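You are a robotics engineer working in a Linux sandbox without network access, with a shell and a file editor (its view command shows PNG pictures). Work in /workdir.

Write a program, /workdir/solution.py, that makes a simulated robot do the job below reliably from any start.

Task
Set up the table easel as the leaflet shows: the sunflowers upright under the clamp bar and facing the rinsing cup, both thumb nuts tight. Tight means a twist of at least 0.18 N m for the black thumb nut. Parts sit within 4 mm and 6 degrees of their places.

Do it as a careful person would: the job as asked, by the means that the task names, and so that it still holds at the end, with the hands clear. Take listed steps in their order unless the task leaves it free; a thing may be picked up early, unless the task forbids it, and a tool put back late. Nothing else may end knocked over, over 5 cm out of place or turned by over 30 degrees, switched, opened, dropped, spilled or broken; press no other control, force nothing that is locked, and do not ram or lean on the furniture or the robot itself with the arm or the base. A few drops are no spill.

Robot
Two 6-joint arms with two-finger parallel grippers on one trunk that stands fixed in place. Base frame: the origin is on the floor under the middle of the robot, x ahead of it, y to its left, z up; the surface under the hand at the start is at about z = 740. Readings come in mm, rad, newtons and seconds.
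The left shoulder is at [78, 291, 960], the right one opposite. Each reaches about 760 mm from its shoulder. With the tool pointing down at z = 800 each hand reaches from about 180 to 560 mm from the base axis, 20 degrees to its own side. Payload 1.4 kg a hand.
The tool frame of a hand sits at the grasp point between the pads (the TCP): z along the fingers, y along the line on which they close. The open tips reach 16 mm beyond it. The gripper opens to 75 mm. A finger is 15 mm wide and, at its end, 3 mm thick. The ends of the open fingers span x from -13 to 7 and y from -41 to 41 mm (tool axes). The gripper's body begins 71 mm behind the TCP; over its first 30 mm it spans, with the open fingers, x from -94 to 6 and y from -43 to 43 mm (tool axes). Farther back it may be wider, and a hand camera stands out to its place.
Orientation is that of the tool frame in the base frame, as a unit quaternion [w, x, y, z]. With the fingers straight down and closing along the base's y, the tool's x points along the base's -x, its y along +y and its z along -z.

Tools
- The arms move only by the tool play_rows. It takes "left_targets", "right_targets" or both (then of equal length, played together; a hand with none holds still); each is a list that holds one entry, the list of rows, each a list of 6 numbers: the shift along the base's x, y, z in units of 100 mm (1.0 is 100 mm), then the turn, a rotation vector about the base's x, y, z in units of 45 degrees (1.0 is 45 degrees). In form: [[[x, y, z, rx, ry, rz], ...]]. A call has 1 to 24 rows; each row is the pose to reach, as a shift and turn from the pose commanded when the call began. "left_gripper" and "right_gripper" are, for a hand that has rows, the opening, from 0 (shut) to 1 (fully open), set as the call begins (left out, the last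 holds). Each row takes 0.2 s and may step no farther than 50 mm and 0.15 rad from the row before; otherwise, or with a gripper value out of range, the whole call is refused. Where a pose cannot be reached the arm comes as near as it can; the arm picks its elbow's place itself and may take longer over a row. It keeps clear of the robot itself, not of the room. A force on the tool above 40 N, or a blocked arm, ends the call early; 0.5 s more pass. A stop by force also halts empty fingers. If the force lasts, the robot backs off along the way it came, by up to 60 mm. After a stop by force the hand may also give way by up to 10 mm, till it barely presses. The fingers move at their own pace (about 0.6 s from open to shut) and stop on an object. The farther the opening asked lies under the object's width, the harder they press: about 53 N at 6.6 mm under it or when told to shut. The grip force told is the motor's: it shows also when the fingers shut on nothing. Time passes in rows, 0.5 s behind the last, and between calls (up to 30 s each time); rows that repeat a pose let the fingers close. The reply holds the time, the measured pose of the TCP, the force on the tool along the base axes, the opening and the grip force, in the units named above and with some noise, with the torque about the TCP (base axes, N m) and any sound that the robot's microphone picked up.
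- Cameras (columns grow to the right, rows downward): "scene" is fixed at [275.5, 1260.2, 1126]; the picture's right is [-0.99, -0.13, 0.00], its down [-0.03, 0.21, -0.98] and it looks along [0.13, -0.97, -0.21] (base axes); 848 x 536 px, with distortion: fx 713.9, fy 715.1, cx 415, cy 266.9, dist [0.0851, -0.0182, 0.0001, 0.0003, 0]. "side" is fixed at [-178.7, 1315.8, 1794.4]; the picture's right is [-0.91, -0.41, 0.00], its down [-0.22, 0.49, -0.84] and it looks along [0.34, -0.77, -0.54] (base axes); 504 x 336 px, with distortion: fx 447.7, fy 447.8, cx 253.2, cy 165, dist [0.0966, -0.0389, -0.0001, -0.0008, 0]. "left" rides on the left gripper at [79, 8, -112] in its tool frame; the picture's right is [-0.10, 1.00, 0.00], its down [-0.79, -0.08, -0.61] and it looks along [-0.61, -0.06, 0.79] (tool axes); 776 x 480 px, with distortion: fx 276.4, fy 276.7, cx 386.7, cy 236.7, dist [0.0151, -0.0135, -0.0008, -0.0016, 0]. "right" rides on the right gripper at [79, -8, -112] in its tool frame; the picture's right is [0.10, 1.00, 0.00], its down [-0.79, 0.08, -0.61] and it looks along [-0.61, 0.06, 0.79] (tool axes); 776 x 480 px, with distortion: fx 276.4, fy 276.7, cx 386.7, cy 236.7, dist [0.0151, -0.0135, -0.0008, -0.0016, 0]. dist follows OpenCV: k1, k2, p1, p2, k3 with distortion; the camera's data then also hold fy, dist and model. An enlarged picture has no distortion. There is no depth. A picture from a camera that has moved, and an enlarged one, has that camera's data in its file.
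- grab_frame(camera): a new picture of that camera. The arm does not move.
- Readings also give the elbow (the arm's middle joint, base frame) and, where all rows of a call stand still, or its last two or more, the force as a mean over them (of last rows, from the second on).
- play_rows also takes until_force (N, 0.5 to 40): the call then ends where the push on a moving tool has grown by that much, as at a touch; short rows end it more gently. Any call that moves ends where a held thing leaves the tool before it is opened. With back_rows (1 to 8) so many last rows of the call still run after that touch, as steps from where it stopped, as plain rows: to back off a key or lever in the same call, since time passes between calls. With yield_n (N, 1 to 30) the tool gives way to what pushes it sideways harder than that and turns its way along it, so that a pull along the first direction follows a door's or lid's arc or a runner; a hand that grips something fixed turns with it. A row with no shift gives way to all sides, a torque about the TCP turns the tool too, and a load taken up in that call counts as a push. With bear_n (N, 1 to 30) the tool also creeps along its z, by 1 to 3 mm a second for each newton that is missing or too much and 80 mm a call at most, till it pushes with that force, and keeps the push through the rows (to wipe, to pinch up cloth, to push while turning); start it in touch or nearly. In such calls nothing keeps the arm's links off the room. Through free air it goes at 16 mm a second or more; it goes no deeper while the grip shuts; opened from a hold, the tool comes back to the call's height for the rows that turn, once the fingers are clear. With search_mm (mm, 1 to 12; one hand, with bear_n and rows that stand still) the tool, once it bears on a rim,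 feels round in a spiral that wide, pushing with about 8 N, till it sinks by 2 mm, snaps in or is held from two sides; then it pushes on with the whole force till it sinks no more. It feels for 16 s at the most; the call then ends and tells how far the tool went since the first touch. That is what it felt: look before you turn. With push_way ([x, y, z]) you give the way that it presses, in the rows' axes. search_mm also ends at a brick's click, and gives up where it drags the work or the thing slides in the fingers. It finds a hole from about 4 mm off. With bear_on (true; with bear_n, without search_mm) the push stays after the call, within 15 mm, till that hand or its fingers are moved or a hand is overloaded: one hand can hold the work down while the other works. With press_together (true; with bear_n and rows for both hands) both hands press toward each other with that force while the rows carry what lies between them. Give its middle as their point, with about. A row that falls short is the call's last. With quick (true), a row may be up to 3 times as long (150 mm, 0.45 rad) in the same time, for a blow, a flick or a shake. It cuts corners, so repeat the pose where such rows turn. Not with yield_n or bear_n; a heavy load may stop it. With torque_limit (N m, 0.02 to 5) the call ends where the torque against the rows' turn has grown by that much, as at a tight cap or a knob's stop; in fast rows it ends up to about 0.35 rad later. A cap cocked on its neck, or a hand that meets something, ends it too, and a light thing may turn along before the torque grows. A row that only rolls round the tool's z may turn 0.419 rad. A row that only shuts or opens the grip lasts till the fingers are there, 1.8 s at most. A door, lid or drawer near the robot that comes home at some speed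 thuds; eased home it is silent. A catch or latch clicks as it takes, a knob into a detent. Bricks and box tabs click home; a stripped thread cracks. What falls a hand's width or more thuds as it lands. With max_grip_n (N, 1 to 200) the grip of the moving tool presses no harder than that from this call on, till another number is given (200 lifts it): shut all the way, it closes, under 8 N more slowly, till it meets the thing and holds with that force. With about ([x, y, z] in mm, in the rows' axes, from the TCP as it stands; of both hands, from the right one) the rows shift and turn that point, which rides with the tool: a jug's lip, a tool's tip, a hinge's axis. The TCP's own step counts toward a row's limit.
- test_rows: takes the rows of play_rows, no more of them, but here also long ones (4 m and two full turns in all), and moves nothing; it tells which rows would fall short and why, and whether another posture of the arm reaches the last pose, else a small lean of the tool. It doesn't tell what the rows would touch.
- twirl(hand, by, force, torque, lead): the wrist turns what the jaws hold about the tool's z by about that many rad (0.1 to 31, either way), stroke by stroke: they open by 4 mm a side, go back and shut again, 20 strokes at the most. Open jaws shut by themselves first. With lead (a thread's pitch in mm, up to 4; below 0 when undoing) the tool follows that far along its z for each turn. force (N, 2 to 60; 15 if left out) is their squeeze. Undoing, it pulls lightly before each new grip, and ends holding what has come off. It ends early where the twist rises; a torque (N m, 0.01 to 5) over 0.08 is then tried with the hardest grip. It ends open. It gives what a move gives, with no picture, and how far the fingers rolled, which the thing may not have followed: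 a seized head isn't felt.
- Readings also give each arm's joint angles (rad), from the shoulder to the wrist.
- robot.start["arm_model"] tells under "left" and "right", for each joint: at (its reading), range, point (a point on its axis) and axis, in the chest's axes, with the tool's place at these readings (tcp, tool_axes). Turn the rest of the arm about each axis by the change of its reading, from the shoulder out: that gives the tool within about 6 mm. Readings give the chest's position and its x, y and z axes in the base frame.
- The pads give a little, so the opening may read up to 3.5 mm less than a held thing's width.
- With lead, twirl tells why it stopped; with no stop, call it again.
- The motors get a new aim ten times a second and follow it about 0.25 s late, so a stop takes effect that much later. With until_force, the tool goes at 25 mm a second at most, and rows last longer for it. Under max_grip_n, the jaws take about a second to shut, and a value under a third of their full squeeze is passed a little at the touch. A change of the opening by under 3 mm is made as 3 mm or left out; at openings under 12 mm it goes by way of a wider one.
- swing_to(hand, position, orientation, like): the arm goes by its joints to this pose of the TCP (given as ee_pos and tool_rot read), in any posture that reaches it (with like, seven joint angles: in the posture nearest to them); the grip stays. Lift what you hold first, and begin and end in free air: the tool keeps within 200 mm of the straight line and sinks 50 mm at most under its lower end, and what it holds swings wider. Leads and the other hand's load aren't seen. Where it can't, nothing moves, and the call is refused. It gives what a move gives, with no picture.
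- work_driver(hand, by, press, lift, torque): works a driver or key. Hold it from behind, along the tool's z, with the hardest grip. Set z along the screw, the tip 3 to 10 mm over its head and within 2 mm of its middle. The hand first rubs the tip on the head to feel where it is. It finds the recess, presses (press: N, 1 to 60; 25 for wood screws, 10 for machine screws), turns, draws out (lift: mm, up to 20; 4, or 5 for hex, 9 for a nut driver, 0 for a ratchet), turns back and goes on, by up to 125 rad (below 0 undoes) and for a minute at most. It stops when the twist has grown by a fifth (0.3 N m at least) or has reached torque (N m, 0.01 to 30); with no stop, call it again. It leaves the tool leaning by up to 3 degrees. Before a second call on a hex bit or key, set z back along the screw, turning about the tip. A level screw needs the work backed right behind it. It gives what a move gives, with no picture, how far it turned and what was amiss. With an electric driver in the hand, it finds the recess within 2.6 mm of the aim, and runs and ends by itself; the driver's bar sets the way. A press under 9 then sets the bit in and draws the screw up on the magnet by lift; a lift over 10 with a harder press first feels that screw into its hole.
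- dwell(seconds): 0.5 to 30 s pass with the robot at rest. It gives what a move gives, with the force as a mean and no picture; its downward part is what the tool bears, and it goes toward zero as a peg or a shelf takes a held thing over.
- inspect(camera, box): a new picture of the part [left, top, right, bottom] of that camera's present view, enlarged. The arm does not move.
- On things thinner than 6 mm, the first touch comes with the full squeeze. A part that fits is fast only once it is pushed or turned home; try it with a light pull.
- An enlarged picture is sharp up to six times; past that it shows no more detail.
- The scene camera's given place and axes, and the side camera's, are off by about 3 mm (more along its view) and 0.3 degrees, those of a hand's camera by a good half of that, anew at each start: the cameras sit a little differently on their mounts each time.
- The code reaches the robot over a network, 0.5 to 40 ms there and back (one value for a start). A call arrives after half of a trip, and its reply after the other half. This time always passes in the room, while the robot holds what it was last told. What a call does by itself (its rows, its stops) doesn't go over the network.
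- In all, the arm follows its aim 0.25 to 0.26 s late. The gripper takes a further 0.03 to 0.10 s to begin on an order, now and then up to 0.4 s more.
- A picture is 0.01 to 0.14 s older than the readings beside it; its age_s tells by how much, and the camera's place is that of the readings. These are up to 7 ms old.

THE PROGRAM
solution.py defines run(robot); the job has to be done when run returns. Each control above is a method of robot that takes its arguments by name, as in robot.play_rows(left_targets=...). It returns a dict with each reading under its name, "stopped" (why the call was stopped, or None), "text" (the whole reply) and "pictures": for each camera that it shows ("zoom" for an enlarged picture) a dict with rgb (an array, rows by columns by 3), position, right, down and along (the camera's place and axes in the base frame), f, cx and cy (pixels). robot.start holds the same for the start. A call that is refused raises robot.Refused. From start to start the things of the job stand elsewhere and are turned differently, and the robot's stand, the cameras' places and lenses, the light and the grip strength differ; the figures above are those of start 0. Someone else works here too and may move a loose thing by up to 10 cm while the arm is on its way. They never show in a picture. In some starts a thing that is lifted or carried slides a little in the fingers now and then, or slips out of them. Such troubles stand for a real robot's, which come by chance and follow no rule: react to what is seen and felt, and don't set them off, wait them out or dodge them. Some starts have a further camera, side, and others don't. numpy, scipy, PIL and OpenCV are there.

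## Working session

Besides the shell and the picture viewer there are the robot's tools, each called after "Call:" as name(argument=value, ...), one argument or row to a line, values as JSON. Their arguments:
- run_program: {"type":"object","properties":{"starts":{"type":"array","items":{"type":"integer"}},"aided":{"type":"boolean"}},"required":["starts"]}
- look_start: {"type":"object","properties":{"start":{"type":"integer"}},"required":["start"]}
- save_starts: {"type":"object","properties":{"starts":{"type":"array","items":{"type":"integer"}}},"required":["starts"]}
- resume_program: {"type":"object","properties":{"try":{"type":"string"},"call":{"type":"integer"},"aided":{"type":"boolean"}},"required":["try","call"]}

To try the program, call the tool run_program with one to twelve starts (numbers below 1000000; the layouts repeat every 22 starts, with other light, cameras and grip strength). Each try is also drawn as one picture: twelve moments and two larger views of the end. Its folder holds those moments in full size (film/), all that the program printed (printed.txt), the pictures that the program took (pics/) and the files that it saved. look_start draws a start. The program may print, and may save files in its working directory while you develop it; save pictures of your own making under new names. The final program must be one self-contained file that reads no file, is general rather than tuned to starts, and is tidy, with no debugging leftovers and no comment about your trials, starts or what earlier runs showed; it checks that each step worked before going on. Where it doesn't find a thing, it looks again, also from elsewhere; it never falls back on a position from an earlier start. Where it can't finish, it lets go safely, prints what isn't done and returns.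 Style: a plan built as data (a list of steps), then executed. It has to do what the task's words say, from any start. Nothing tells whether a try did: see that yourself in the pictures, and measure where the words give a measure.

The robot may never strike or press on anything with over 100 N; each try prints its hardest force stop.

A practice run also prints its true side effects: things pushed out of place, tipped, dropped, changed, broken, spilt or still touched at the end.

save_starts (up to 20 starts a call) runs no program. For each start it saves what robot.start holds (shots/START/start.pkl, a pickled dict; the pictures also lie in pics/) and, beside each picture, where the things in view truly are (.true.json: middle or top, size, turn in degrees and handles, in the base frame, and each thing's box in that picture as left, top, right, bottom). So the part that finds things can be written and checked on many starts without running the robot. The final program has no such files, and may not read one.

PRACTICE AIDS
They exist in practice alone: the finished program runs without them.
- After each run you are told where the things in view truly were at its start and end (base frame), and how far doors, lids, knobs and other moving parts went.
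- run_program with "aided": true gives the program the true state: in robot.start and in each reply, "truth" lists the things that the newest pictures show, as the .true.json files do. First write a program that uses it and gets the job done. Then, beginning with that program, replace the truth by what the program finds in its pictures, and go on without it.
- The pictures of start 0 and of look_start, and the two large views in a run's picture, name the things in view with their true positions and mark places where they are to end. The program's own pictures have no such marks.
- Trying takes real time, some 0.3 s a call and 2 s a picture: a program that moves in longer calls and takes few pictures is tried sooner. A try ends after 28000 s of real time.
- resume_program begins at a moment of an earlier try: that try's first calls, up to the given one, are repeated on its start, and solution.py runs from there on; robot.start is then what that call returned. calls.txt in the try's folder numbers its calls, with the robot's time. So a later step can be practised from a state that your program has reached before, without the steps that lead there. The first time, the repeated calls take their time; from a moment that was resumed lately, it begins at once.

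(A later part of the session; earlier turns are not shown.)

```bash
cd /workdir; cat src/h_site.py src/i_sight.py
```

```text
# ---------------------------------------------------------------- where the foot should stand

MOVE_COST, AWKWARD, HOPELESS = 1.5, -5.0, -40.0
SITES = np.array([flat_pose(x, y, a * DEG)
                  for x in range(350, 600, 25) for y in range(-250, 251, 25) for a in range(0, 360, 15)])


class Siting:
    """Weighs, for the steps that are left, the places to which the foot could be moved."""

    def __init__(self, planner):
        self.planner, self.world, self.foot = planner, planner.world, planner.world.parts["foot"]
        self.ratings, self.rough = {}, {}
        posts = [self.world.parts[name] for name in ("post1", "post2")]
        plan = FloorPlan(planner.scene(self.foot, *posts), planner.rim)
        self.sites = SITES[plan.room(self.foot.shape, SITES, 25.0) > 14]

    def guess(self, name):
        """For each site: how well the arms reach a part's place there, going by their joints alone."""
        if name not in self.rough:
            planner, part, seat = self.planner, self.world.parts[name], SEATS[name]
            grasps, fits, T = GRASPS[part.kind], planner.fits[name], self.world.place(part)
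            best, relayed = np.full(len(self.sites), HOPELESS), planner.lying(part, T) - relay_cost(part)
            for hand in SIDE:
                picks = np.maximum(planner.picks(hand, part, T, planner.scene(part, self.foot)), relayed) + grasps.worth
                for g in np.flatnonzero(fits.any(1) & (picks > NONE)):
                    tools = self.sites[:, None] @ seat.pose @ grasps.poses[g, fits[g] | (part.kind == "nut")]
                    stages = np.array([tools, backoff(tools, 55.0), shifted(tools, (seat.mouths[0][0] + HOVER) * EZ)])
                    wrist = tools[..., :3, 3] - 200 * tools[..., :3, 2]
                    at_chest = (wrist[..., 0] < 240) & (wrist[..., 2] < 930)
                    scores = np.where(at_chest, NONE, ease(slack(inverse(hand, stages)).min(0) - 0.02))
                    scores = over_stroke(scores, GOOD_STROKE) if part.kind == "nut" else scores
                    best = np.maximum(best, scores.max(1) + picks[g])
            self.rough[name] = best
        return self.rough[name]

    def rating(self, site, name):
        """The same for one site, with all that is in the way."""
        key = site.tobytes(), name
        if key not in self.ratings:
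            part, easel = self.world.parts[name], self.planner.assembled(site, name)
            move = self.planner.transfer(part, site, {**self.planner.scene(part, *easel), **easel})
            self.ratings[key] = move.score if move else HOPELESS
        return self.ratings[key]

    @staticmethod
    def phases(names):
        """The steps to be done at the next site, and those before which the foot can be moved once more."""
        posts = [name for name in names if PARTS[name] == "post"]
        return (posts, names[len(posts):]) if posts else (names, [])

    def prospect(self, site, names, enough=NONE):
        """The score of all the steps from a site on; it is not worked out further once it is below `enough`."""
        (now, later), score = self.phases(names), 0.0
        for name in now:
            rating = self.rating(site, name)
            score += rating * (2.0 if name == names[0] and rating == HOPELESS else 1.0)
            if score < enough:
                return score
        return score + (self.best(site, later, 3)[0] if later else 0.0)

    def best(self, here, names, patience=12):
        """The best score for the steps, and the move of the foot that it takes (None: it stays)."""
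        easel = self.planner.assembled(here, names[0])
        scene, (now, later) = self.planner.scene(*easel), self.phases(names)
        room = FloorPlan(scene, self.planner.rim).room(self.foot.shape, self.sites, 25.0)
        roomy = np.where(room > 14, 1.2 * np.log(np.clip(room / 70, 0.1, 1.0)), NONE)
        guess = sum(map(self.guess, now)) + roomy - MOVE_COST
        if later:
            afterwards = sum(map(self.guess, later))
            guess += np.maximum(afterwards, 0.8 * afterwards.max(initial=NONE) + 0.2 * afterwards - MOVE_COST)
        score, move, tried = self.prospect(here, names), None, 0
        for site in varied(self.sites, guess, 10 * patience):
            if tried >= (3 if score > HOPELESS else patience) or guess[(self.sites == site).all((1, 2))] < score:
                break
            riders = {part: inv(here) @ T for part, T in easel.items() if part is not self.foot}
            way = self.foot_move(here, site, scene, riders)
            if way:
                tried, prospect = tried + 1, self.prospect(site, names, score + MOVE_COST) - MOVE_COST
                if prospect > score:
                    score, move = prospect, way
        return score, move

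    def early_move(self, here, names):
        """A move that brings one of the parts nearer now, because it would be awkward to get once the easel stands."""
        planner, move = self.planner, self.best(here, names)[1]
        site = move[1][-1] if move else here
        awkward = (name for name in names if name != "canvas" and self.rating(site, name) < AWKWARD)
        for part in map(self.world.parts.get, awkward):
            easel, T, scene = planner.assembled(site, part.name), self.world.place(part), planner.scene(part)
            later, anyhow = {**planner.scene(part, *easel), **easel}, GRASPS[part.kind].worth - relay_cost(part)
            if max(planner.picks(hand, part, T, later).max() for hand in SIDE) < -1.0:
                uses = {hand: np.maximum(use, anyhow) for hand, use in planner.uses(part, site, later).items()}
                move = next(planner.relays(part, T, scene, uses, later), None) or planner.haul(part, T, scene, uses)
                if move and move.score > self.rating(site, part.name) + 0.5:
                    return move
        return None

    def foot_move(self, here, site, scene, riders):
        """A hold and a way: the foot slides where that is free; while it is bare it may be lifted over things."""
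        world, foot, grasps = self.world, self.foot, GRASPS["foot"]
        shift, turn, best = site[:3, 3] - here[:3, 3], wrap(yaw_of(site) - yaw_of(here)), None
        for rise in (0.0,) if riders else (0.0, 42.0):
            tall = {p: T for p, T in scene.items() if apply(T, p.shape.corners)[:, 2].max() > TABLE + rise - 14}
            plan = FloorPlan(tall, self.planner.rim)
            for angle in (turn, turn - math.copysign(2 * math.pi, turn)):
                way = np.array([shifted(turned(here, s * angle * EZ, here[:3, 3]), s * shift)
                                for s in np.linspace(0, 1, 13)])
                if abs(angle) > 4.0 or plan.room(foot.shape, way[1:], overhang=45.0).min() < 8:
                    continue
                way = np.concatenate([[here], shifted(way, rise * EZ), [site]])
                for hand in SIDE:
                    q = world.joints(hand, way[:, None] @ grasps.poses[:, 0])
                    steady = np.abs(np.diff(q[1:-1], axis=0)).max((0, 2)) < 0.7
                    steady &= (grasps.worth > -0.6) | (rise == 0)
                    scores = np.where(steady, ease(slack(q).min(0)) + grasps.worth, NONE) - rise / 60
                    for T in (here, site):
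                        around = {**scene, **{part: T @ local for part, local in riders.items()}}
                        better = scores > (best[0].score if best else NONE)
                        scores += self.planner.holds(hand, foot, T, around, 1.0, better[:, None])[:, 0]
                    space = Space(world, hand, grasps.widths[0], scene=scene, alone=True)
                    for g in np.argsort(-scores)[:4]:
                        if scores[g] > (best[0].score if best else NONE) and space.clearance(q[:, g]).min() > 6:
                            best = Hold(hand, g, grasps.poses[g, 0], grasps.widths[g], 0.0, scores[g]), way
        return best
# ---------------------------------------------------------------- keeping an eye on the parts

Verdict = namedtuple("Verdict", "best found clear")


def tally(fits):
    """The numbers of edges that were found and that were expected."""
    return sum(fit.found * fit.expected for fit in fits), sum(fit.expected for fit in fits)


def verdict(parts, results):
    """How well pictures back some parts: the best share of edges found, their number, and whether that is clear."""
    pictures = [[result[part.name] for part in parts if part.name in result] for result in results]
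    fits = [fit for some in pictures for fit in some]
    if not fits:
        return Verdict(1.0, 0.0, True)
    found, expected = tally(fits)
    hit, whole = sum(fit.support for fit in fits) + np.diag(doubt(1.0, 1.0) ** -2)
    weakest = np.linalg.eigvals(np.linalg.solve(whole, hit)).real.min()
    best = max(np.divide(*tally(some)) for some in pictures if some)
    return Verdict(best, found, found > 0.78 * expected and weakest > 0.3)


def facing(world, canvas, views):
    """How many more pictures show colours on the canvas's front, or none on its back, than the other way round."""
    T, votes = world.place(canvas), 0
    for view, camera in views:
        C = world.camera(camera)
        side = unit(apply(inv(T), C[:3, 3]) - canvas.shape.middle)[1]
        W = apply(T, [(x, math.copysign(7.5, side), z) for x in range(-70, 71, 10) for z in range(30, 111, 10)])
        P = apply(inv(C), W)
        shown = view.shows(P) & ~hidden(C[:3, 3], W, besides(world.screens(camera), canvas))
        if abs(side) > 0.22 and shown.mean() > 0.6:
            red, _, blue = view.colours(view.project(P[shown])[None])[0].T + 6.0
            painted = np.ptp(np.percentile(np.log(blue / red), (10, 90))) > 0.4
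            votes += 1 if painted == (side < 0) else -1
    return votes


def around(point, radius):
    return np.asarray(point) + radius * np.vstack([np.eye(3), -np.eye(3)])


def aimed(eyes, target):
    """Camera poses [eye, roll] that show the target above the fingers."""
    along = unit(target - eyes)
    right = unit(np.cross(along, EZ) + 1e-6)
    C = np.tile(np.eye(4), (len(eyes), 1, 1))
    C[:, :3] = np.stack([right, np.cross(along, right), along, eyes], -1)
    rolls = [pose(R=rot(EZ * roll) @ rot(EY * pan) @ rot(-EX * dip))
             for roll in np.arange(12) * math.pi / 6 for pan, dip in ((0, 0.25), (0, 0.5), (0.5, 0.25), (-0.5, 0.25))]
    return C[:, None] @ np.array(rolls)


class Eyes:
    """Checks and refines parts whose place is roughly known, in enlarged pictures."""

    def __init__(self, rig):
        self.rig, self.world = rig, rig.world
        self.fixed = [camera for camera in ("scene", "side") if camera in self.world.lens]
        self.views = []

    def preview(self, camera, points, parts, q=None):
        """The box to enlarge around the points, and the edges of the parts that it should show."""
        world, lens = self.world, self.world.lens[camera]
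        C = world.camera(camera) if q is None else world.tool(camera, q) @ world.mount[camera]
        box = lens.box(apply(inv(C), points))
        if box is None:
            return None, []
        view, screens = lens.enlarged(box), world.screens(camera, q)
        return box, [Edges(view, C, part.shape, world.place(part), besides(screens, part)) for part in parts]

    def watch(self, parts, cameras, points=None):
        """Look at the parts and refine their poses; returns those that should have shown and did not."""
        world, before, fits = self.world, self.world.remember(), []
        self.views = []
        if points is None:
            points = np.vstack([around(apply(world.place(p), p.shape.middle), p.shape.radius + 25) for p in parts])
        for camera in cameras:
            box, edges = self.preview(camera, points, [p for part in parts for p in world.assembly(part)])
            if any(len(e) >= 14 for e in edges):
                self.views.append((self.rig.picture(camera, box), camera))
                fits.append(world.see(*self.views[-1]))
                for name, fit in fits[-1].items():
                    part = world.parts[name]
                    part.misses = part.misses + 1 if fit.found < 0.3 and part not in parts else 0
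        verdicts = self.reconsider(parts, [verdict(world.assembly(part), fits) for part in parts], before)
        return [part for part, v in zip(parts, verdicts) if v.best < SEEN or not part.sure]

    def reconsider(self, parts, verdicts, before):
        """Go through the last pictures again, both ways, with more leeway for the parts that are in doubt."""
        world = self.world
        for size, way in ((4.0, 1), (4.0, -1), (10.0, 1), (10.0, -1)):
            doubtful = [(part, v) for part, v in zip(parts, verdicts) if not v.clear]
            if not doubtful:
                break
            kept = world.remember()
            world.recall(before)
            for part, _ in doubtful:
                self.widen(part, size)
            order = np.argsort(-sum(np.array(self.backing(part)) for part, _ in doubtful))
            fits = [world.see(*self.views[k]) for k in order[::way]]
            second = [verdict(world.assembly(part), fits) for part in parts]
            margin = sum(2.0 + 0.05 * v.found for _, v in doubtful)
            if sum(v.found for v in second) > sum(v.found for v in verdicts) + margin:
                verdicts = second
            else:
                world.recall(kept)
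        return verdicts

    def widen(self, part, size):
        """Allow that a part has moved by about `size` in the ways that are open to it."""
        world = self.world
        if isinstance(part.parent, str):
            world.loosen(part, doubt((size, 0.3, size), (0.5, 1.5 * size, 0.5)), world.tool(part.parent) @ pose(PAD))
            world.mistrust(part.parent, 4.0 * WOBBLE)
        elif part.parent:
            world.loosen(part, doubt((size if part.kind == "canvas" else 0.3, 0.3, size), (1.0, 1.0, 0.3)))
            self.widen(part.parent, size / 2)
        else:
            world.sway(size / 8 * (part.kind == "foot"))
            middle = pose(apply(world.place(part), part.shape.middle))
            world.loosen(part, doubt((size, size, 0), (0, 0, size / 2)), middle)

    def backing(self, part):
        """For each of the last pictures: how many of the part's edges it shows, if it shows most of them."""
        parts = self.world.assembly(part)
        pictures = [[self.world.fit(view, camera, p)[1] for p in parts] for view, camera in self.views]
        return [tally([fit for fit in fits if fit and fit.found > 0.7])[0] for fits in pictures]

    def accept(self, part):
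        """Refine a part from the last pictures, the clearest first, if they back its pose."""
        backing = self.backing(part)
        if max(backing, default=0.0) < 5:
            return False
        for k in np.argsort(backing)[::-1]:
            self.world.see(*self.views[k], [part])
        return True

    def information(self, camera, points, held, bases, q=None):
        """What a picture would tell of the held part's pose against the bases', about the middle of the points."""
        doubts, edges = [], self.preview(camera, points, [held] + bases, q)[1]
        for group in (slice(0, 1), slice(1, None)):
            H = np.diag(doubt(10.0, 10.0) ** -2)
            for part, e in list(zip([held] + bases, edges))[group]:
                lever = apply(self.world.place(part), part.shape.middle) - points.mean(0)
                G = np.hstack([e.gradient[:, :3], e.gradient[:, 3:] + np.cross(lever, e.gradient[:, :3])])
                H = H + G.T @ (G * (e.share / e.noise ** 2)[:, None])
            doubts.append(np.linalg.inv(H))
        return np.linalg.inv(sum(doubts) + np.diag(doubt(0.1, 0.05) ** 2))

    def viewpoints(self, hand, target, distances, heights, keep_clear=()):
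        """Postures, the easiest for each place, in which a hand's camera faces a target."""
        world = self.world
        eyes = np.array([target + d * np.array([math.cos(a) * math.cos(e), math.sin(a) * math.cos(e), math.sin(e)])
                         for d in distances for e in np.array(heights) * DEG for a in np.arange(18) * math.pi / 9])
        q = world.joints(hand, aimed(eyes, target) @ inv(world.mount[hand]))
        scores = np.minimum(slack(q), 0.25) - 0.02 * np.linalg.norm((q - world.q[hand]) * JOINT_COST, axis=-1)
        q = q[np.arange(len(q))[:, None], np.argsort(-scores, axis=1)[:, :3]].reshape(-1, 6)
        space = Space(world, hand, world.opening[hand])
        covers = [space.other] + [world.balls(OTHER[hand], posture) for posture in keep_clear]
        space.other = tuple(np.concatenate(column) for column in zip(*covers))
        good = slack(q) > 0.08
        if good.any():
            good[good] = space.clearance(q[good]) > 28
        good = good.reshape(-1, 3)
        return q.reshape(-1, 3, 6)[good.any(1), good.argmax(1)[good.any(1)]]

    def best_viewpoints(self, hand, points, held, bases, keep_clear):
        """Postures for the free hand from which it sees best how the held part stands to the bases."""
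        q = self.viewpoints(hand, points.mean(0), (230, 330), (0, 20, 45), keep_clear)
        known = sum(self.information(camera, points, held, bases) for camera in self.fixed + [OTHER[hand]]) / 2
        weights = np.array([1.0, 1.0, 0.3, 600.0, 600.0, 0.0 if held.kind in ("nut", "cup") else 3000.0])
        q = q[::1 + len(q) // 40]
        errors = [np.diag(np.linalg.inv(known + self.information(hand, points, held, bases, posture))) @ weights
                  for posture in q]
        return q[np.argsort(errors)[:3]]
```

```bash
cd /workdir; cat src/i_tfind.py src/k_nuts.py
```

```text
# ---------------------------------------------------------------- finding the parts

MAP_CELL, MAP_CORNER, MAP_SIZE = 3.0, np.array([150.0, -690.0]), (460, 290)
ROUGH = np.diag(doubt((6.0, 6.0, 5.0), (2.5, 2.5, 3.0)) ** 2)
CANVAS_RISE = 6.0
LEANINGS = [(sign * roll * DEG, sign * pitch * DEG) for roll, pitch in ((12, 0), (24, 0), (0, 6), (0, 12))
            for sign in (1, -1)]
Guess = namedtuple("Guess", "score backing pose outline picture")
Trial = namedtuple("Trial", "surplus found pose")


def map_points(level):
    y, x = np.indices(MAP_SIZE) * MAP_CELL
    return np.dstack([x + MAP_CORNER[0], y + MAP_CORNER[1], np.full(MAP_SIZE, TABLE + level)])


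class Outline:
    """The footprint of a part that rests on the table in one way."""

    def __init__(self, kind, turn):
        shape, rest = SHAPES[kind], pose(R=rot(turn))
        bodies = [apply(rest, solid.corners) for solid in shape.solids[:2 if kind == "post" else None]]
        lo, hi = np.vstack(bodies).min(0), np.vstack(bodies).max(0)
        shift, top = -np.r_[(lo + hi)[:2] / 2, lo[2]], hi[2] - lo[2]
        self.rest, self.bodies = shifted(rest, shift), [corners + shift for corners in bodies]
        self.paint = dict(nut="black", cup="grey").get(kind, "wood")
        self.levels = (1, PLATE_TOP) if kind == "foot" else (0.3 * top, top - 1)
        upright = kind in ("nut", "cup") and abs(rest[2, 2]) > 0.9
        self.headings = np.arange(0, 1 if upright else 360 if kind == "foot" else 180, 5) * DEG
        self.flips = (0.0,) if upright or kind in ("foot", "head", "block") else (0.0, math.pi)
        self.half = int(np.linalg.norm(np.vstack(self.bodies)[:, :2], axis=1).max() / MAP_CELL) + 6

    def template(self, heading):
        inside = np.zeros((2 * self.half + 1,) * 2, np.uint8)
        for corners in self.bodies:
            cells = (corners @ rot(EZ * heading).T)[:, :2] / MAP_CELL + self.half
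            cv2.fillConvexPoly(inside, cv2.convexHull(np.rint(cells * 16).astype(np.int32)), 1, shift=4)
        ring = (cv2.distanceTransform(1 - inside, cv2.DIST_L2, 3) < 4.2) & (inside == 0)
        return (inside / inside.sum() - ring / ring.sum()).astype(np.float32)

    def scores(self, picture, mask):
        """A map for each heading: up to 1 for the paint within the outline, and 1 for its lack around it."""
        column = np.min([picture.mapped(mask, level) for level in self.levels], axis=0)
        for heading in self.headings:
            yield cv2.filter2D(column, -1, self.template(heading), borderType=cv2.BORDER_CONSTANT)


class Face:
    """The same for a standing part that is known by one flat face, given by its lower and upper middles."""

    headings, flips = np.arange(0, 360, 5) * DEG, (0.0,)

    def __init__(self, paint, half, low, high, front=-1, rise=0.0):
        self.paint, self.front, self.rest = paint, front, pose(rise * EZ)
        low, high = np.array(low) + rise * EZ, np.array(high) + rise * EZ
        step, across = 9.0 * unit(high - low), np.linspace(9.0 - half, half - 9.0, 5)
        inside, outside = [(x, 1 / 15) for x in across], [(x, -1 / 16) for x in across]
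        sides = [(x, -1 / 16) for x in (-half - 9.0, half + 9.0)]
        self.rows = [(low - step, outside), (high + step, outside)]
        self.rows += [(middle, inside + sides) for middle in (low + step, (low + high) / 2, high - step)]

    def scores(self, picture, mask):
        rim, sight = 100, picture.world.camera(picture.camera)[:3, 3] - map_points(0.0)
        levels = [np.pad(picture.mapped(mask, middle[2]), rim) for middle, _ in self.rows]
        for heading in self.headings:
            total, R = np.zeros(MAP_SIZE, np.float32), rot(EZ * heading)
            for level, (middle, points) in zip(levels, self.rows):
                for x, weight in points:
                    i, j = np.rint((R @ (middle + x * EX))[:2] / MAP_CELL).astype(int) + rim
                    total += weight * level[j:j + MAP_SIZE[0], i:i + MAP_SIZE[1]]
            yield total * (sight @ R[:, 1] * self.front > -60.0)


OUTLINES = dict({kind: [Outline(kind, turn) for turn in turns] for kind, turns in RESTS.items()},
                leaflet=[Face("paper", 210.0, (0, 0, 2.0), (0, 152, 264.0))],
                canvas=[Face("sky", 90.0, (0, -7.5, 22), (0, -7.5, 130), -1, CANVAS_RISE),
                        Face("paper", 90.0, (0, 7.5, 12), (0, 7.5, 130), 1, CANVAS_RISE)])


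def blobs(mask, least, convex=True):
    """The outlines of a mask's patches of at least so many pixels, the largest first."""
    contours = cv2.findContours(mask.astype(np.uint8), cv2.RETR_EXTERNAL, cv2.CHAIN_APPROX_SIMPLE)[0]
    contours = [c for c in sorted(contours, key=cv2.contourArea, reverse=True) if cv2.contourArea(c) >= least]
    return [cv2.convexHull(c) for c in contours] if convex else contours


def filled(outlines, size):
    mask = np.zeros(size, np.uint8)
    for outline in outlines:
        cv2.fillPoly(mask, [outline], 1)
    return mask


class Picture:
    """A view's colours, sorted into kinds of paint and laid out as maps of the table."""

    def __init__(self, world, view, camera):
        self.world, self.view, self.camera = world, view, camera
        rgb = view.smooth + 6.0
        tones = np.dstack([np.log(rgb[..., 0] / rgb[..., 1]), np.log(rgb[..., 2] / rgb[..., 1]), np.log(rgb.mean(-1))])
        samples = self.mapped(tones, 0.0)[60:-60, 50:150].reshape(-1, 3)
        samples = samples[samples[:, 0] < -0.1]
        table = np.median(samples, axis=0) if len(samples) > 200 else np.array([-0.23, -0.13, 4.7])
        red, blue, light = np.moveaxis(tones - table, -1, 0)
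        coloured, wood = (np.hypot(red, blue) - 0.1) / 0.05, (red - blue - 0.4) / 0.12
        grey, sky = np.minimum(coloured, -wood), (blue - red > 0.06) & (light > -0.3)
        paper, sky = (cv2.morphologyEx(mask.astype(np.uint8), cv2.MORPH_CLOSE, np.ones((5, 5), np.uint8))
                      for mask in ((grey > 0) & (light > -0.15) & ~sky, sky))
        paints = dict(wood=wood, grey=grey, black=np.minimum(-wood, (-0.42 - light) / 0.12),
                      table=np.minimum(-coloured, (light + 0.35) / 0.1),
                      sky=2.0 * filled(blobs(sky, 60), red.shape) - 1,
                      paper=2.0 * filled(blobs(paper, 400, convex=False), red.shape) - 1)
        self.paints = {name: np.clip(mask, -1, 1).astype(np.float32) for name, mask in paints.items()}

    def mapped(self, image, level):
        """An image as it falls on the level plane at this height over the table; 0 where it shows nothing."""
        P = apply(inv(self.world.camera(self.camera)), map_points(level).reshape(-1, 3))
        uv = np.where(self.view.shows(P)[:, None], self.view.project(P), -9.0)
        uv = uv.astype(np.float32).reshape(MAP_SIZE + (2,))
        return cv2.remap(image, uv[..., 0], uv[..., 1], cv2.INTER_LINEAR)

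    def table(self):
        """Map cells at the rim of the largest patch of bare table."""
        bare = cv2.erode((self.mapped(self.paints["table"], 0.0) > 0).astype(np.uint8), np.ones((5, 5), np.uint8))
        return blobs(bare, 1500)[:1]

    def uncovered(self):
        """Where the picture shows neither the robot nor a known part, but for the block while the canvas is sought."""
        free, back = np.ones(self.view.rgb.shape[:2], np.uint8), inv(self.world.camera(self.camera))
        parts = self.world.parts
        for owner, bodies in self.world.screens(self.camera).items():
            for solid, T, grow in bodies if parts["canvas"].sure or owner is not parts["block"] else ():
                P = apply(back @ T, solid.corners * (grow if solid is BALL else 1.0))
                if (P[:, 2] > 5).sum() > 2:
                    cv2.fillConvexPoly(free, cv2.convexHull(self.view.project(P[P[:, 2] > 5]).astype(np.int32)), 0)
        return cv2.erode(free, np.ones((3, 3), np.uint8))

    def ratings(self, outline):
        """For each map cell: the outline's best score there, and at which heading."""
        best, headings = np.zeros(MAP_SIZE, np.float32), np.zeros(MAP_SIZE)
        mask = self.paints[outline.paint] * self.uncovered()
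        for heading, scores in zip(outline.headings, outline.scores(self, mask)):
            headings[scores > best] = heading
            np.maximum(best, scores, out=best)
        return best, headings


def guesses(outline, pictures, table):
    """The best spots for an outline in each picture, with the backing that the other pictures give them."""
    ratings, found = [picture.ratings(outline) for picture in pictures], []
    for picture, (scores, headings) in zip(pictures, ratings):
        left = scores * table
        for _ in range(3):
            j, i = np.unravel_index(left.argmax(), MAP_SIZE)
            near = [other[max(j - 5, 0):j + 6, max(i - 5, 0):i + 6].max()
                    for other, _ in ratings if other is not scores]
            if left[j, i] > 0.6:
                T = flat_pose(*(MAP_CORNER + MAP_CELL * np.array([i, j])), headings[j, i])
                backing = sum(max(score - 0.8, 0.0) for score in near)
                found.append(Guess(float(left[j, i]), backing, T, outline, picture))
            left[max(j - 10, 0):j + 11, max(i - 10, 0):i + 11] = 0.0
    return found


class Finder:
    """Looks over the table for parts whose place is not known."""

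    def __init__(self, rig):
        self.rig, self.world, self.patches = rig, rig.world, []

    def scan(self, cameras, thorough=False):
        """Take pictures and look in them for every part whose place is not known; if thorough, also for fallen ones."""
        world, views = self.world, [(self.rig.picture(camera), camera) for camera in cameras]
        fits = [world.see(view, camera) for view, camera in views]
        for part in world.present():
            some = [fit[part.name] for fit in fits if part.name in fit]
            unseen = some and max(fit.found for fit in some) < 0.4 and max(fit.expected for fit in some) > 12
            if unseen and part.parent is None:
                part.sure = False
        pictures = [Picture(world, view, camera) for view, camera in views]
        self.patches += [patch for picture in pictures for patch in picture.table()]
        table = filled([cv2.convexHull(np.vstack(self.patches))] if self.patches else [], MAP_SIZE)
        for part in world.parts.values():
            hidden_block = part.kind == "block" and not world.parts["canvas"].sure
            if part.sure or world.carrier(part) or hidden_block or part.parent and not thorough:
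                continue
            if self.find(part, pictures, OUTLINES[part.kind][:None if thorough or part.dropped else 1], table):
                found = [part] + self.under(part)
                for view, camera in views:
                    world.see(view, camera, found)
                if part.kind == "canvas":
                    self.face(part, views)

    def rim(self):
        """Points on the table: where things stand, and well within the bare patch on which three pictures agree."""
        votes = sum((filled([patch], MAP_SIZE) for patch in self.patches), np.zeros(MAP_SIZE))
        inner = blobs(cv2.erode((votes > 2).astype(np.uint8), np.ones((15, 15), np.uint8)), 1500)[:1]
        return np.vstack([apply(self.world.place(part), part.shape.corners)[:, :2] for part in self.world.present()]
                         + [MAP_CORNER + MAP_CELL * cells[:, 0] for cells in inner])

    def under(self, part):
        """The canvas stands on its block."""
        block = self.world.parts["block"]
        if part.kind != "canvas":
            return []
        spot = flat_pose(*part.local[:2, 3], yaw_of(part.local))
        self.world.put(block, None, spot, doubt((8, 4, 0.05), (0.02, 0.02, 2)))
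        return [block]

    def face(self, canvas, views):
        """Make the painted side the canvas's front; it does not count as found until one of its faces has shown."""
        votes = facing(self.world, canvas, views)
        if votes < 0:
            self.world.relabel(canvas, turns_of(2)[1])
        canvas.sure, canvas.last = votes != 0, canvas.local[:3, 3]

    def gap(self, part, points):
        """How near these points of a part come to the other things; negative within one."""
        world = self.world
        return min((solid.distance(apply(inv(world.place(other)), points)).min() for other in world.present()
                    if other.sure and other is not part for solid in other.shape.solids), default=np.inf)

    def may_lean(self, part, T):
        return part.dropped and part.kind != "canvas" and self.gap(part, apply(T, part.shape.skin)) < 10.0

    def poses(self, part, guess):
        """The ways in which a part may lie at a guess: flat, or, if it has fallen, leaning on what is next to it."""
        for flip in guess.outline.flips:
            T = guess.pose @ flat_pose(0, 0, flip, 0) @ guess.outline.rest
            yield T
            along = unit(T[:3, (part.shape.hi - part.shape.lo).argmax()] * (1, 1, 0) + 1e-9)
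            for roll, pitch in LEANINGS if self.may_lean(part, T) else ():
                yield grounded(part, turned(T, roll * along + pitch * np.cross(EZ, along), apply(T, part.shape.middle)))

    def trials(self, part, guess, view):
        """Fits of a guess's possible poses to a view: how many more edges were found than missed, and what share."""
        world, camera = self.world, guess.picture.camera
        bodies = besides(world.screens(camera), part)
        for T in self.poses(part, guess):
            fit = align(view, world.camera(camera), part.shape, T, self.leeway(part), bodies + self.stand(part, T))
            found, count = (fit.found, fit.expected) if fit else (0.0, 0.0)
            yield Trial(count * (2 * found - 1), found * count / (count + 1.0), T)

    @staticmethod
    def leeway(part):
        return ROUGH * dict(leaflet=6, canvas=2).get(part.kind, 1)

    @staticmethod
    def stand(part, T):
        return [(SHAPES["block"].solids[0], shifted(T, -CANVAS_RISE * EZ), 0.0)] if part.kind == "canvas" else []

    def find(self, part, pictures, outlines, table):
        """Try the likeliest spots for a part, each in an enlarged picture."""
        world = self.world
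        spots = [guess for outline in outlines for guess in guesses(outline, pictures, table)
                 if self.gap(part, apply(guess.pose @ outline.rest, part.shape.middle[None])) > -4.0]
        spots = sorted(spots, key=lambda guess: -guess.score - 0.5 * guess.backing)[:3 + 2 * len(outlines)]
        ranks = [max(trial.found for trial in self.trials(part, g, g.picture.view)) + 0.4 * g.score + 0.1 * g.backing
                 for g in spots]
        for k in np.argsort(ranks)[::-1][:3]:
            guess, camera = spots[k], spots[k].picture.camera
            corners = apply(inv(world.camera(camera)) @ guess.pose @ guess.outline.rest,
                            part.shape.middle + (part.shape.corners - part.shape.middle) * (1 + 25 / part.shape.radius))
            box = world.lens[camera].box(corners)
            if ranks[k] < 0.9 or box is None:
                continue
            view = self.rig.picture(camera, box)
            alike = [g for g in spots
                     if g.picture is guess.picture and np.linalg.norm((g.pose - guess.pose)[:3, 3]) < 20]
            _, found, T = max((t for g in alike for t in self.trials(part, g, view)), key=lambda trial: trial.surplus)
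            least = 0.5 if part.kind == "leaflet" else 0.64
            if found > least and found + 0.4 * guess.score + 0.1 * guess.backing > 1.2:
                self.adopt(part, T, view, camera)
                return True
        return False

    def adopt(self, part, T, view, camera):
        world, askew, corners = self.world, 5.0 * self.may_lean(part, T), apply(T, part.shape.corners)
        unevenness = doubt((0.02, 0.02, 0.3), (2.0, 0.1, 0.02)) if part.kind == "canvas" else doubt(0.05, 0.02)
        world.put(part, None, T, unevenness)
        lowest = corners[corners[:, 2] < corners[:, 2].min() + 1.0].mean(0)
        world.loosen(part, doubt((25, 25, askew / 4), (askew, askew, 6)), pose(lowest))
        screens = {**world.screens(camera), "stand": self.stand(part, T)}
        J, fit = world.fit(view, camera, part, screens, self.leeway(part))
        if fit:
            world.take_in(part, J, fit)
# ---------------------------------------------------------------- turning the nuts

THREAD, LEAD = 6.2, 1.0
TWIST, DRAG = 0.3, 0.15
Effort = namedtuple("Effort", "grip press")
SPIN, DRAW = Effort(20.0, 2.0), Effort(200.0, 7.0)


class Wrench:
    """Turns a nut about its stud, stroke by stroke."""

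    def __init__(self, hands):
        self.hands, self.rig, self.world, self.planner = hands, hands.rig, hands.world, hands.planner

    @staticmethod
    def arc(seat, tool, start, end):
        """The poses of a tool that goes clockwise round a nut's seat from one angle to another."""
        angles = np.linspace(start, end, int(abs(end - start) / 0.135) + 2)
        return np.array([seat @ pose(R=rot(-EZ * a)) @ tool for a in angles])

    def turn(self, hand, seat, tool, start, end, press, **options):
        """Turn the gripped nut while pressing on it; tells why the arm stopped, if it did."""
        return self.rig.bear(hand, self.arc(seat, tool, start, end)[1:], seat[:3, 3], -press * EZ, **options)

    def start(self, hand):
        """Work the held nut onto the tip of its stud, give it a first turn and let go."""
        hands, part = self.hands, self.world.held(hand)
        (mouth, play), = SEATS[part.name].mouths
        for _ in range(5):
            if not hands.caught(part):
                hands.align(hand, part, mouth, play)
                hands.sink(hand, part, THREAD + 0.7, 2.5, patience=3)
                hands.examine(hand, part, 1.0)
        if hands.caught(part):
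            seat = hands.seat(part, hands.height(part) - 0.5)
            hands.check(hand, self.turn(hand, seat, inv(part.local), 0.0, FIRST_STROKE * NOTCH, SPIN.press))
            hands.examine(hand, part, 1.0)
        if not hands.caught(part):
            raise Setback("the nut does not go on its stud")
        hands.release(hand, hands.foot)
        hands.suppose(part, THREAD - LEAD * FIRST_STROKE * NOTCH / (2 * math.pi))

    def tighten(self, part):
        """Spin a nut down its thread, draw it tight and look that it sits on the bar."""
        hands, height = self.hands, np.clip(self.hands.height(part), 0.0, THREAD)
        hold, stroke = self.planner.stroke(part, height / 2)
        hand, twists, stiff = hold.hand, [DRAG] * 3, False
        self.approach(part, hold, height, stroke)
        for _ in range(int((height + 3.0) / LEAD * 2 * math.pi / stroke)):
            near = stiff or height < 0.45 + LEAD * stroke / (2 * math.pi)
            seat = self.take(part, hold, max(height, 0.0), (DRAW if near else SPIN).grip)
            if near:
                twist = self.draw(hand, seat, hold.tool, stroke, twists)
            else:
                twist, stiff = 0.0, self.turn(hand, seat, hold.tool, 0.0, stroke, SPIN.press, torque_limit=TWIST)
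            hands.open(hand, hold.width)
            angle = -yaw_of(inv(seat) @ self.world.tool(hand) @ inv(hold.tool))
            angle = np.clip(wrap(angle - stroke / 2) + stroke / 2, 0.0, stroke)
            height -= LEAD * angle / (2 * math.pi)
            if twist >= TWIST:
                print(f"A thumb nut is drawn tight with {twist:.2f} N m.")
                hands.withdraw(hand)
                return hands.inspect(part, [hand, OTHER[hand]] + hands.eyes.fixed)
            hands.slide(hand, *self.arc(seat, hold.tool, angle, 0.0)[1:], pace=1.0)
            hands.suppose(part, max(height, 0.0))
            hands.disturb(2.0 if near or stiff else 0.6)
            hands.confirm([hands.foot], [hand] + ["scene", OTHER[hand]] * bool(near or stiff), hands.focus(part, 0.0))
        raise Setback("the nut does not get tight")

    def approach(self, part, hold, height, stroke):
        hands, world, hand = self.hands, self.world, hold.hand
        arc = world.joints(hand, self.arc(hands.seat(part, height), hold.tool, 0.0, stroke))
        above = world.joints(hand, backoff(hands.seat(part, height) @ hold.tool, 55.0))
        hands.travel(hand, above, hold.width + SNUG, arc)
        hands.disturb(2.0)
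        hands.confirm([hands.foot], [hand, "scene"], hands.focus(part, 0.0))
        hands.slide(hand, backoff(hands.seat(part, height) @ hold.tool, 15.0), pace=0.4)
        hands.confirm([hands.foot], [hand], hands.focus(part, 0.0))
        hands.slide(hand, hands.seat(part, height) @ hold.tool, pace=0.3)

    def take(self, part, hold, height, force):
        """Shut the fingers on a nut that is on its stud; returns the nut's seat at that height."""
        seat = self.hands.seat(part, height)
        self.rig.settle(hold.hand, seat @ hold.tool, seat[:3, 3], 1.4, 1.5, 2)
        if not self.hands.squeeze(hold.hand, hold.width, force):
            self.rig.grip(hold.hand, hold.width + GAPE)
            part.sure = False
            raise Setback("the fingers did not get hold of the nut")
        return seat

    def draw(self, hand, seat, tool, stroke, twists):
        """Turn in small steps until the twist, less the arm's own drag, comes up to TWIST; returns that twist."""
        angle, recent = 0.0, [0.0, 0.0]
        while angle < stroke and min(recent[-2:]) < TWIST:
            step = min((2.0 if recent[-1] > 0.1 else 6.0) * DEG, stroke - angle + 1e-6)
            self.hands.check(hand, self.turn(hand, seat, tool, angle, angle + step, DRAW.press))
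            reply, lever = self.rig.reply, self.world.tool(hand)[:3, 3] - seat[:3, 3]
            twist = reply[hand + "_ft_torque"][2] + np.cross(lever / 1000, reply[hand + "_contact_force"])[2]
            recent.append(twist - np.median(twists))
            twists += [twist] * int(recent[-1] < 0.1)
            angle += step
        return min(recent[-2:])
```

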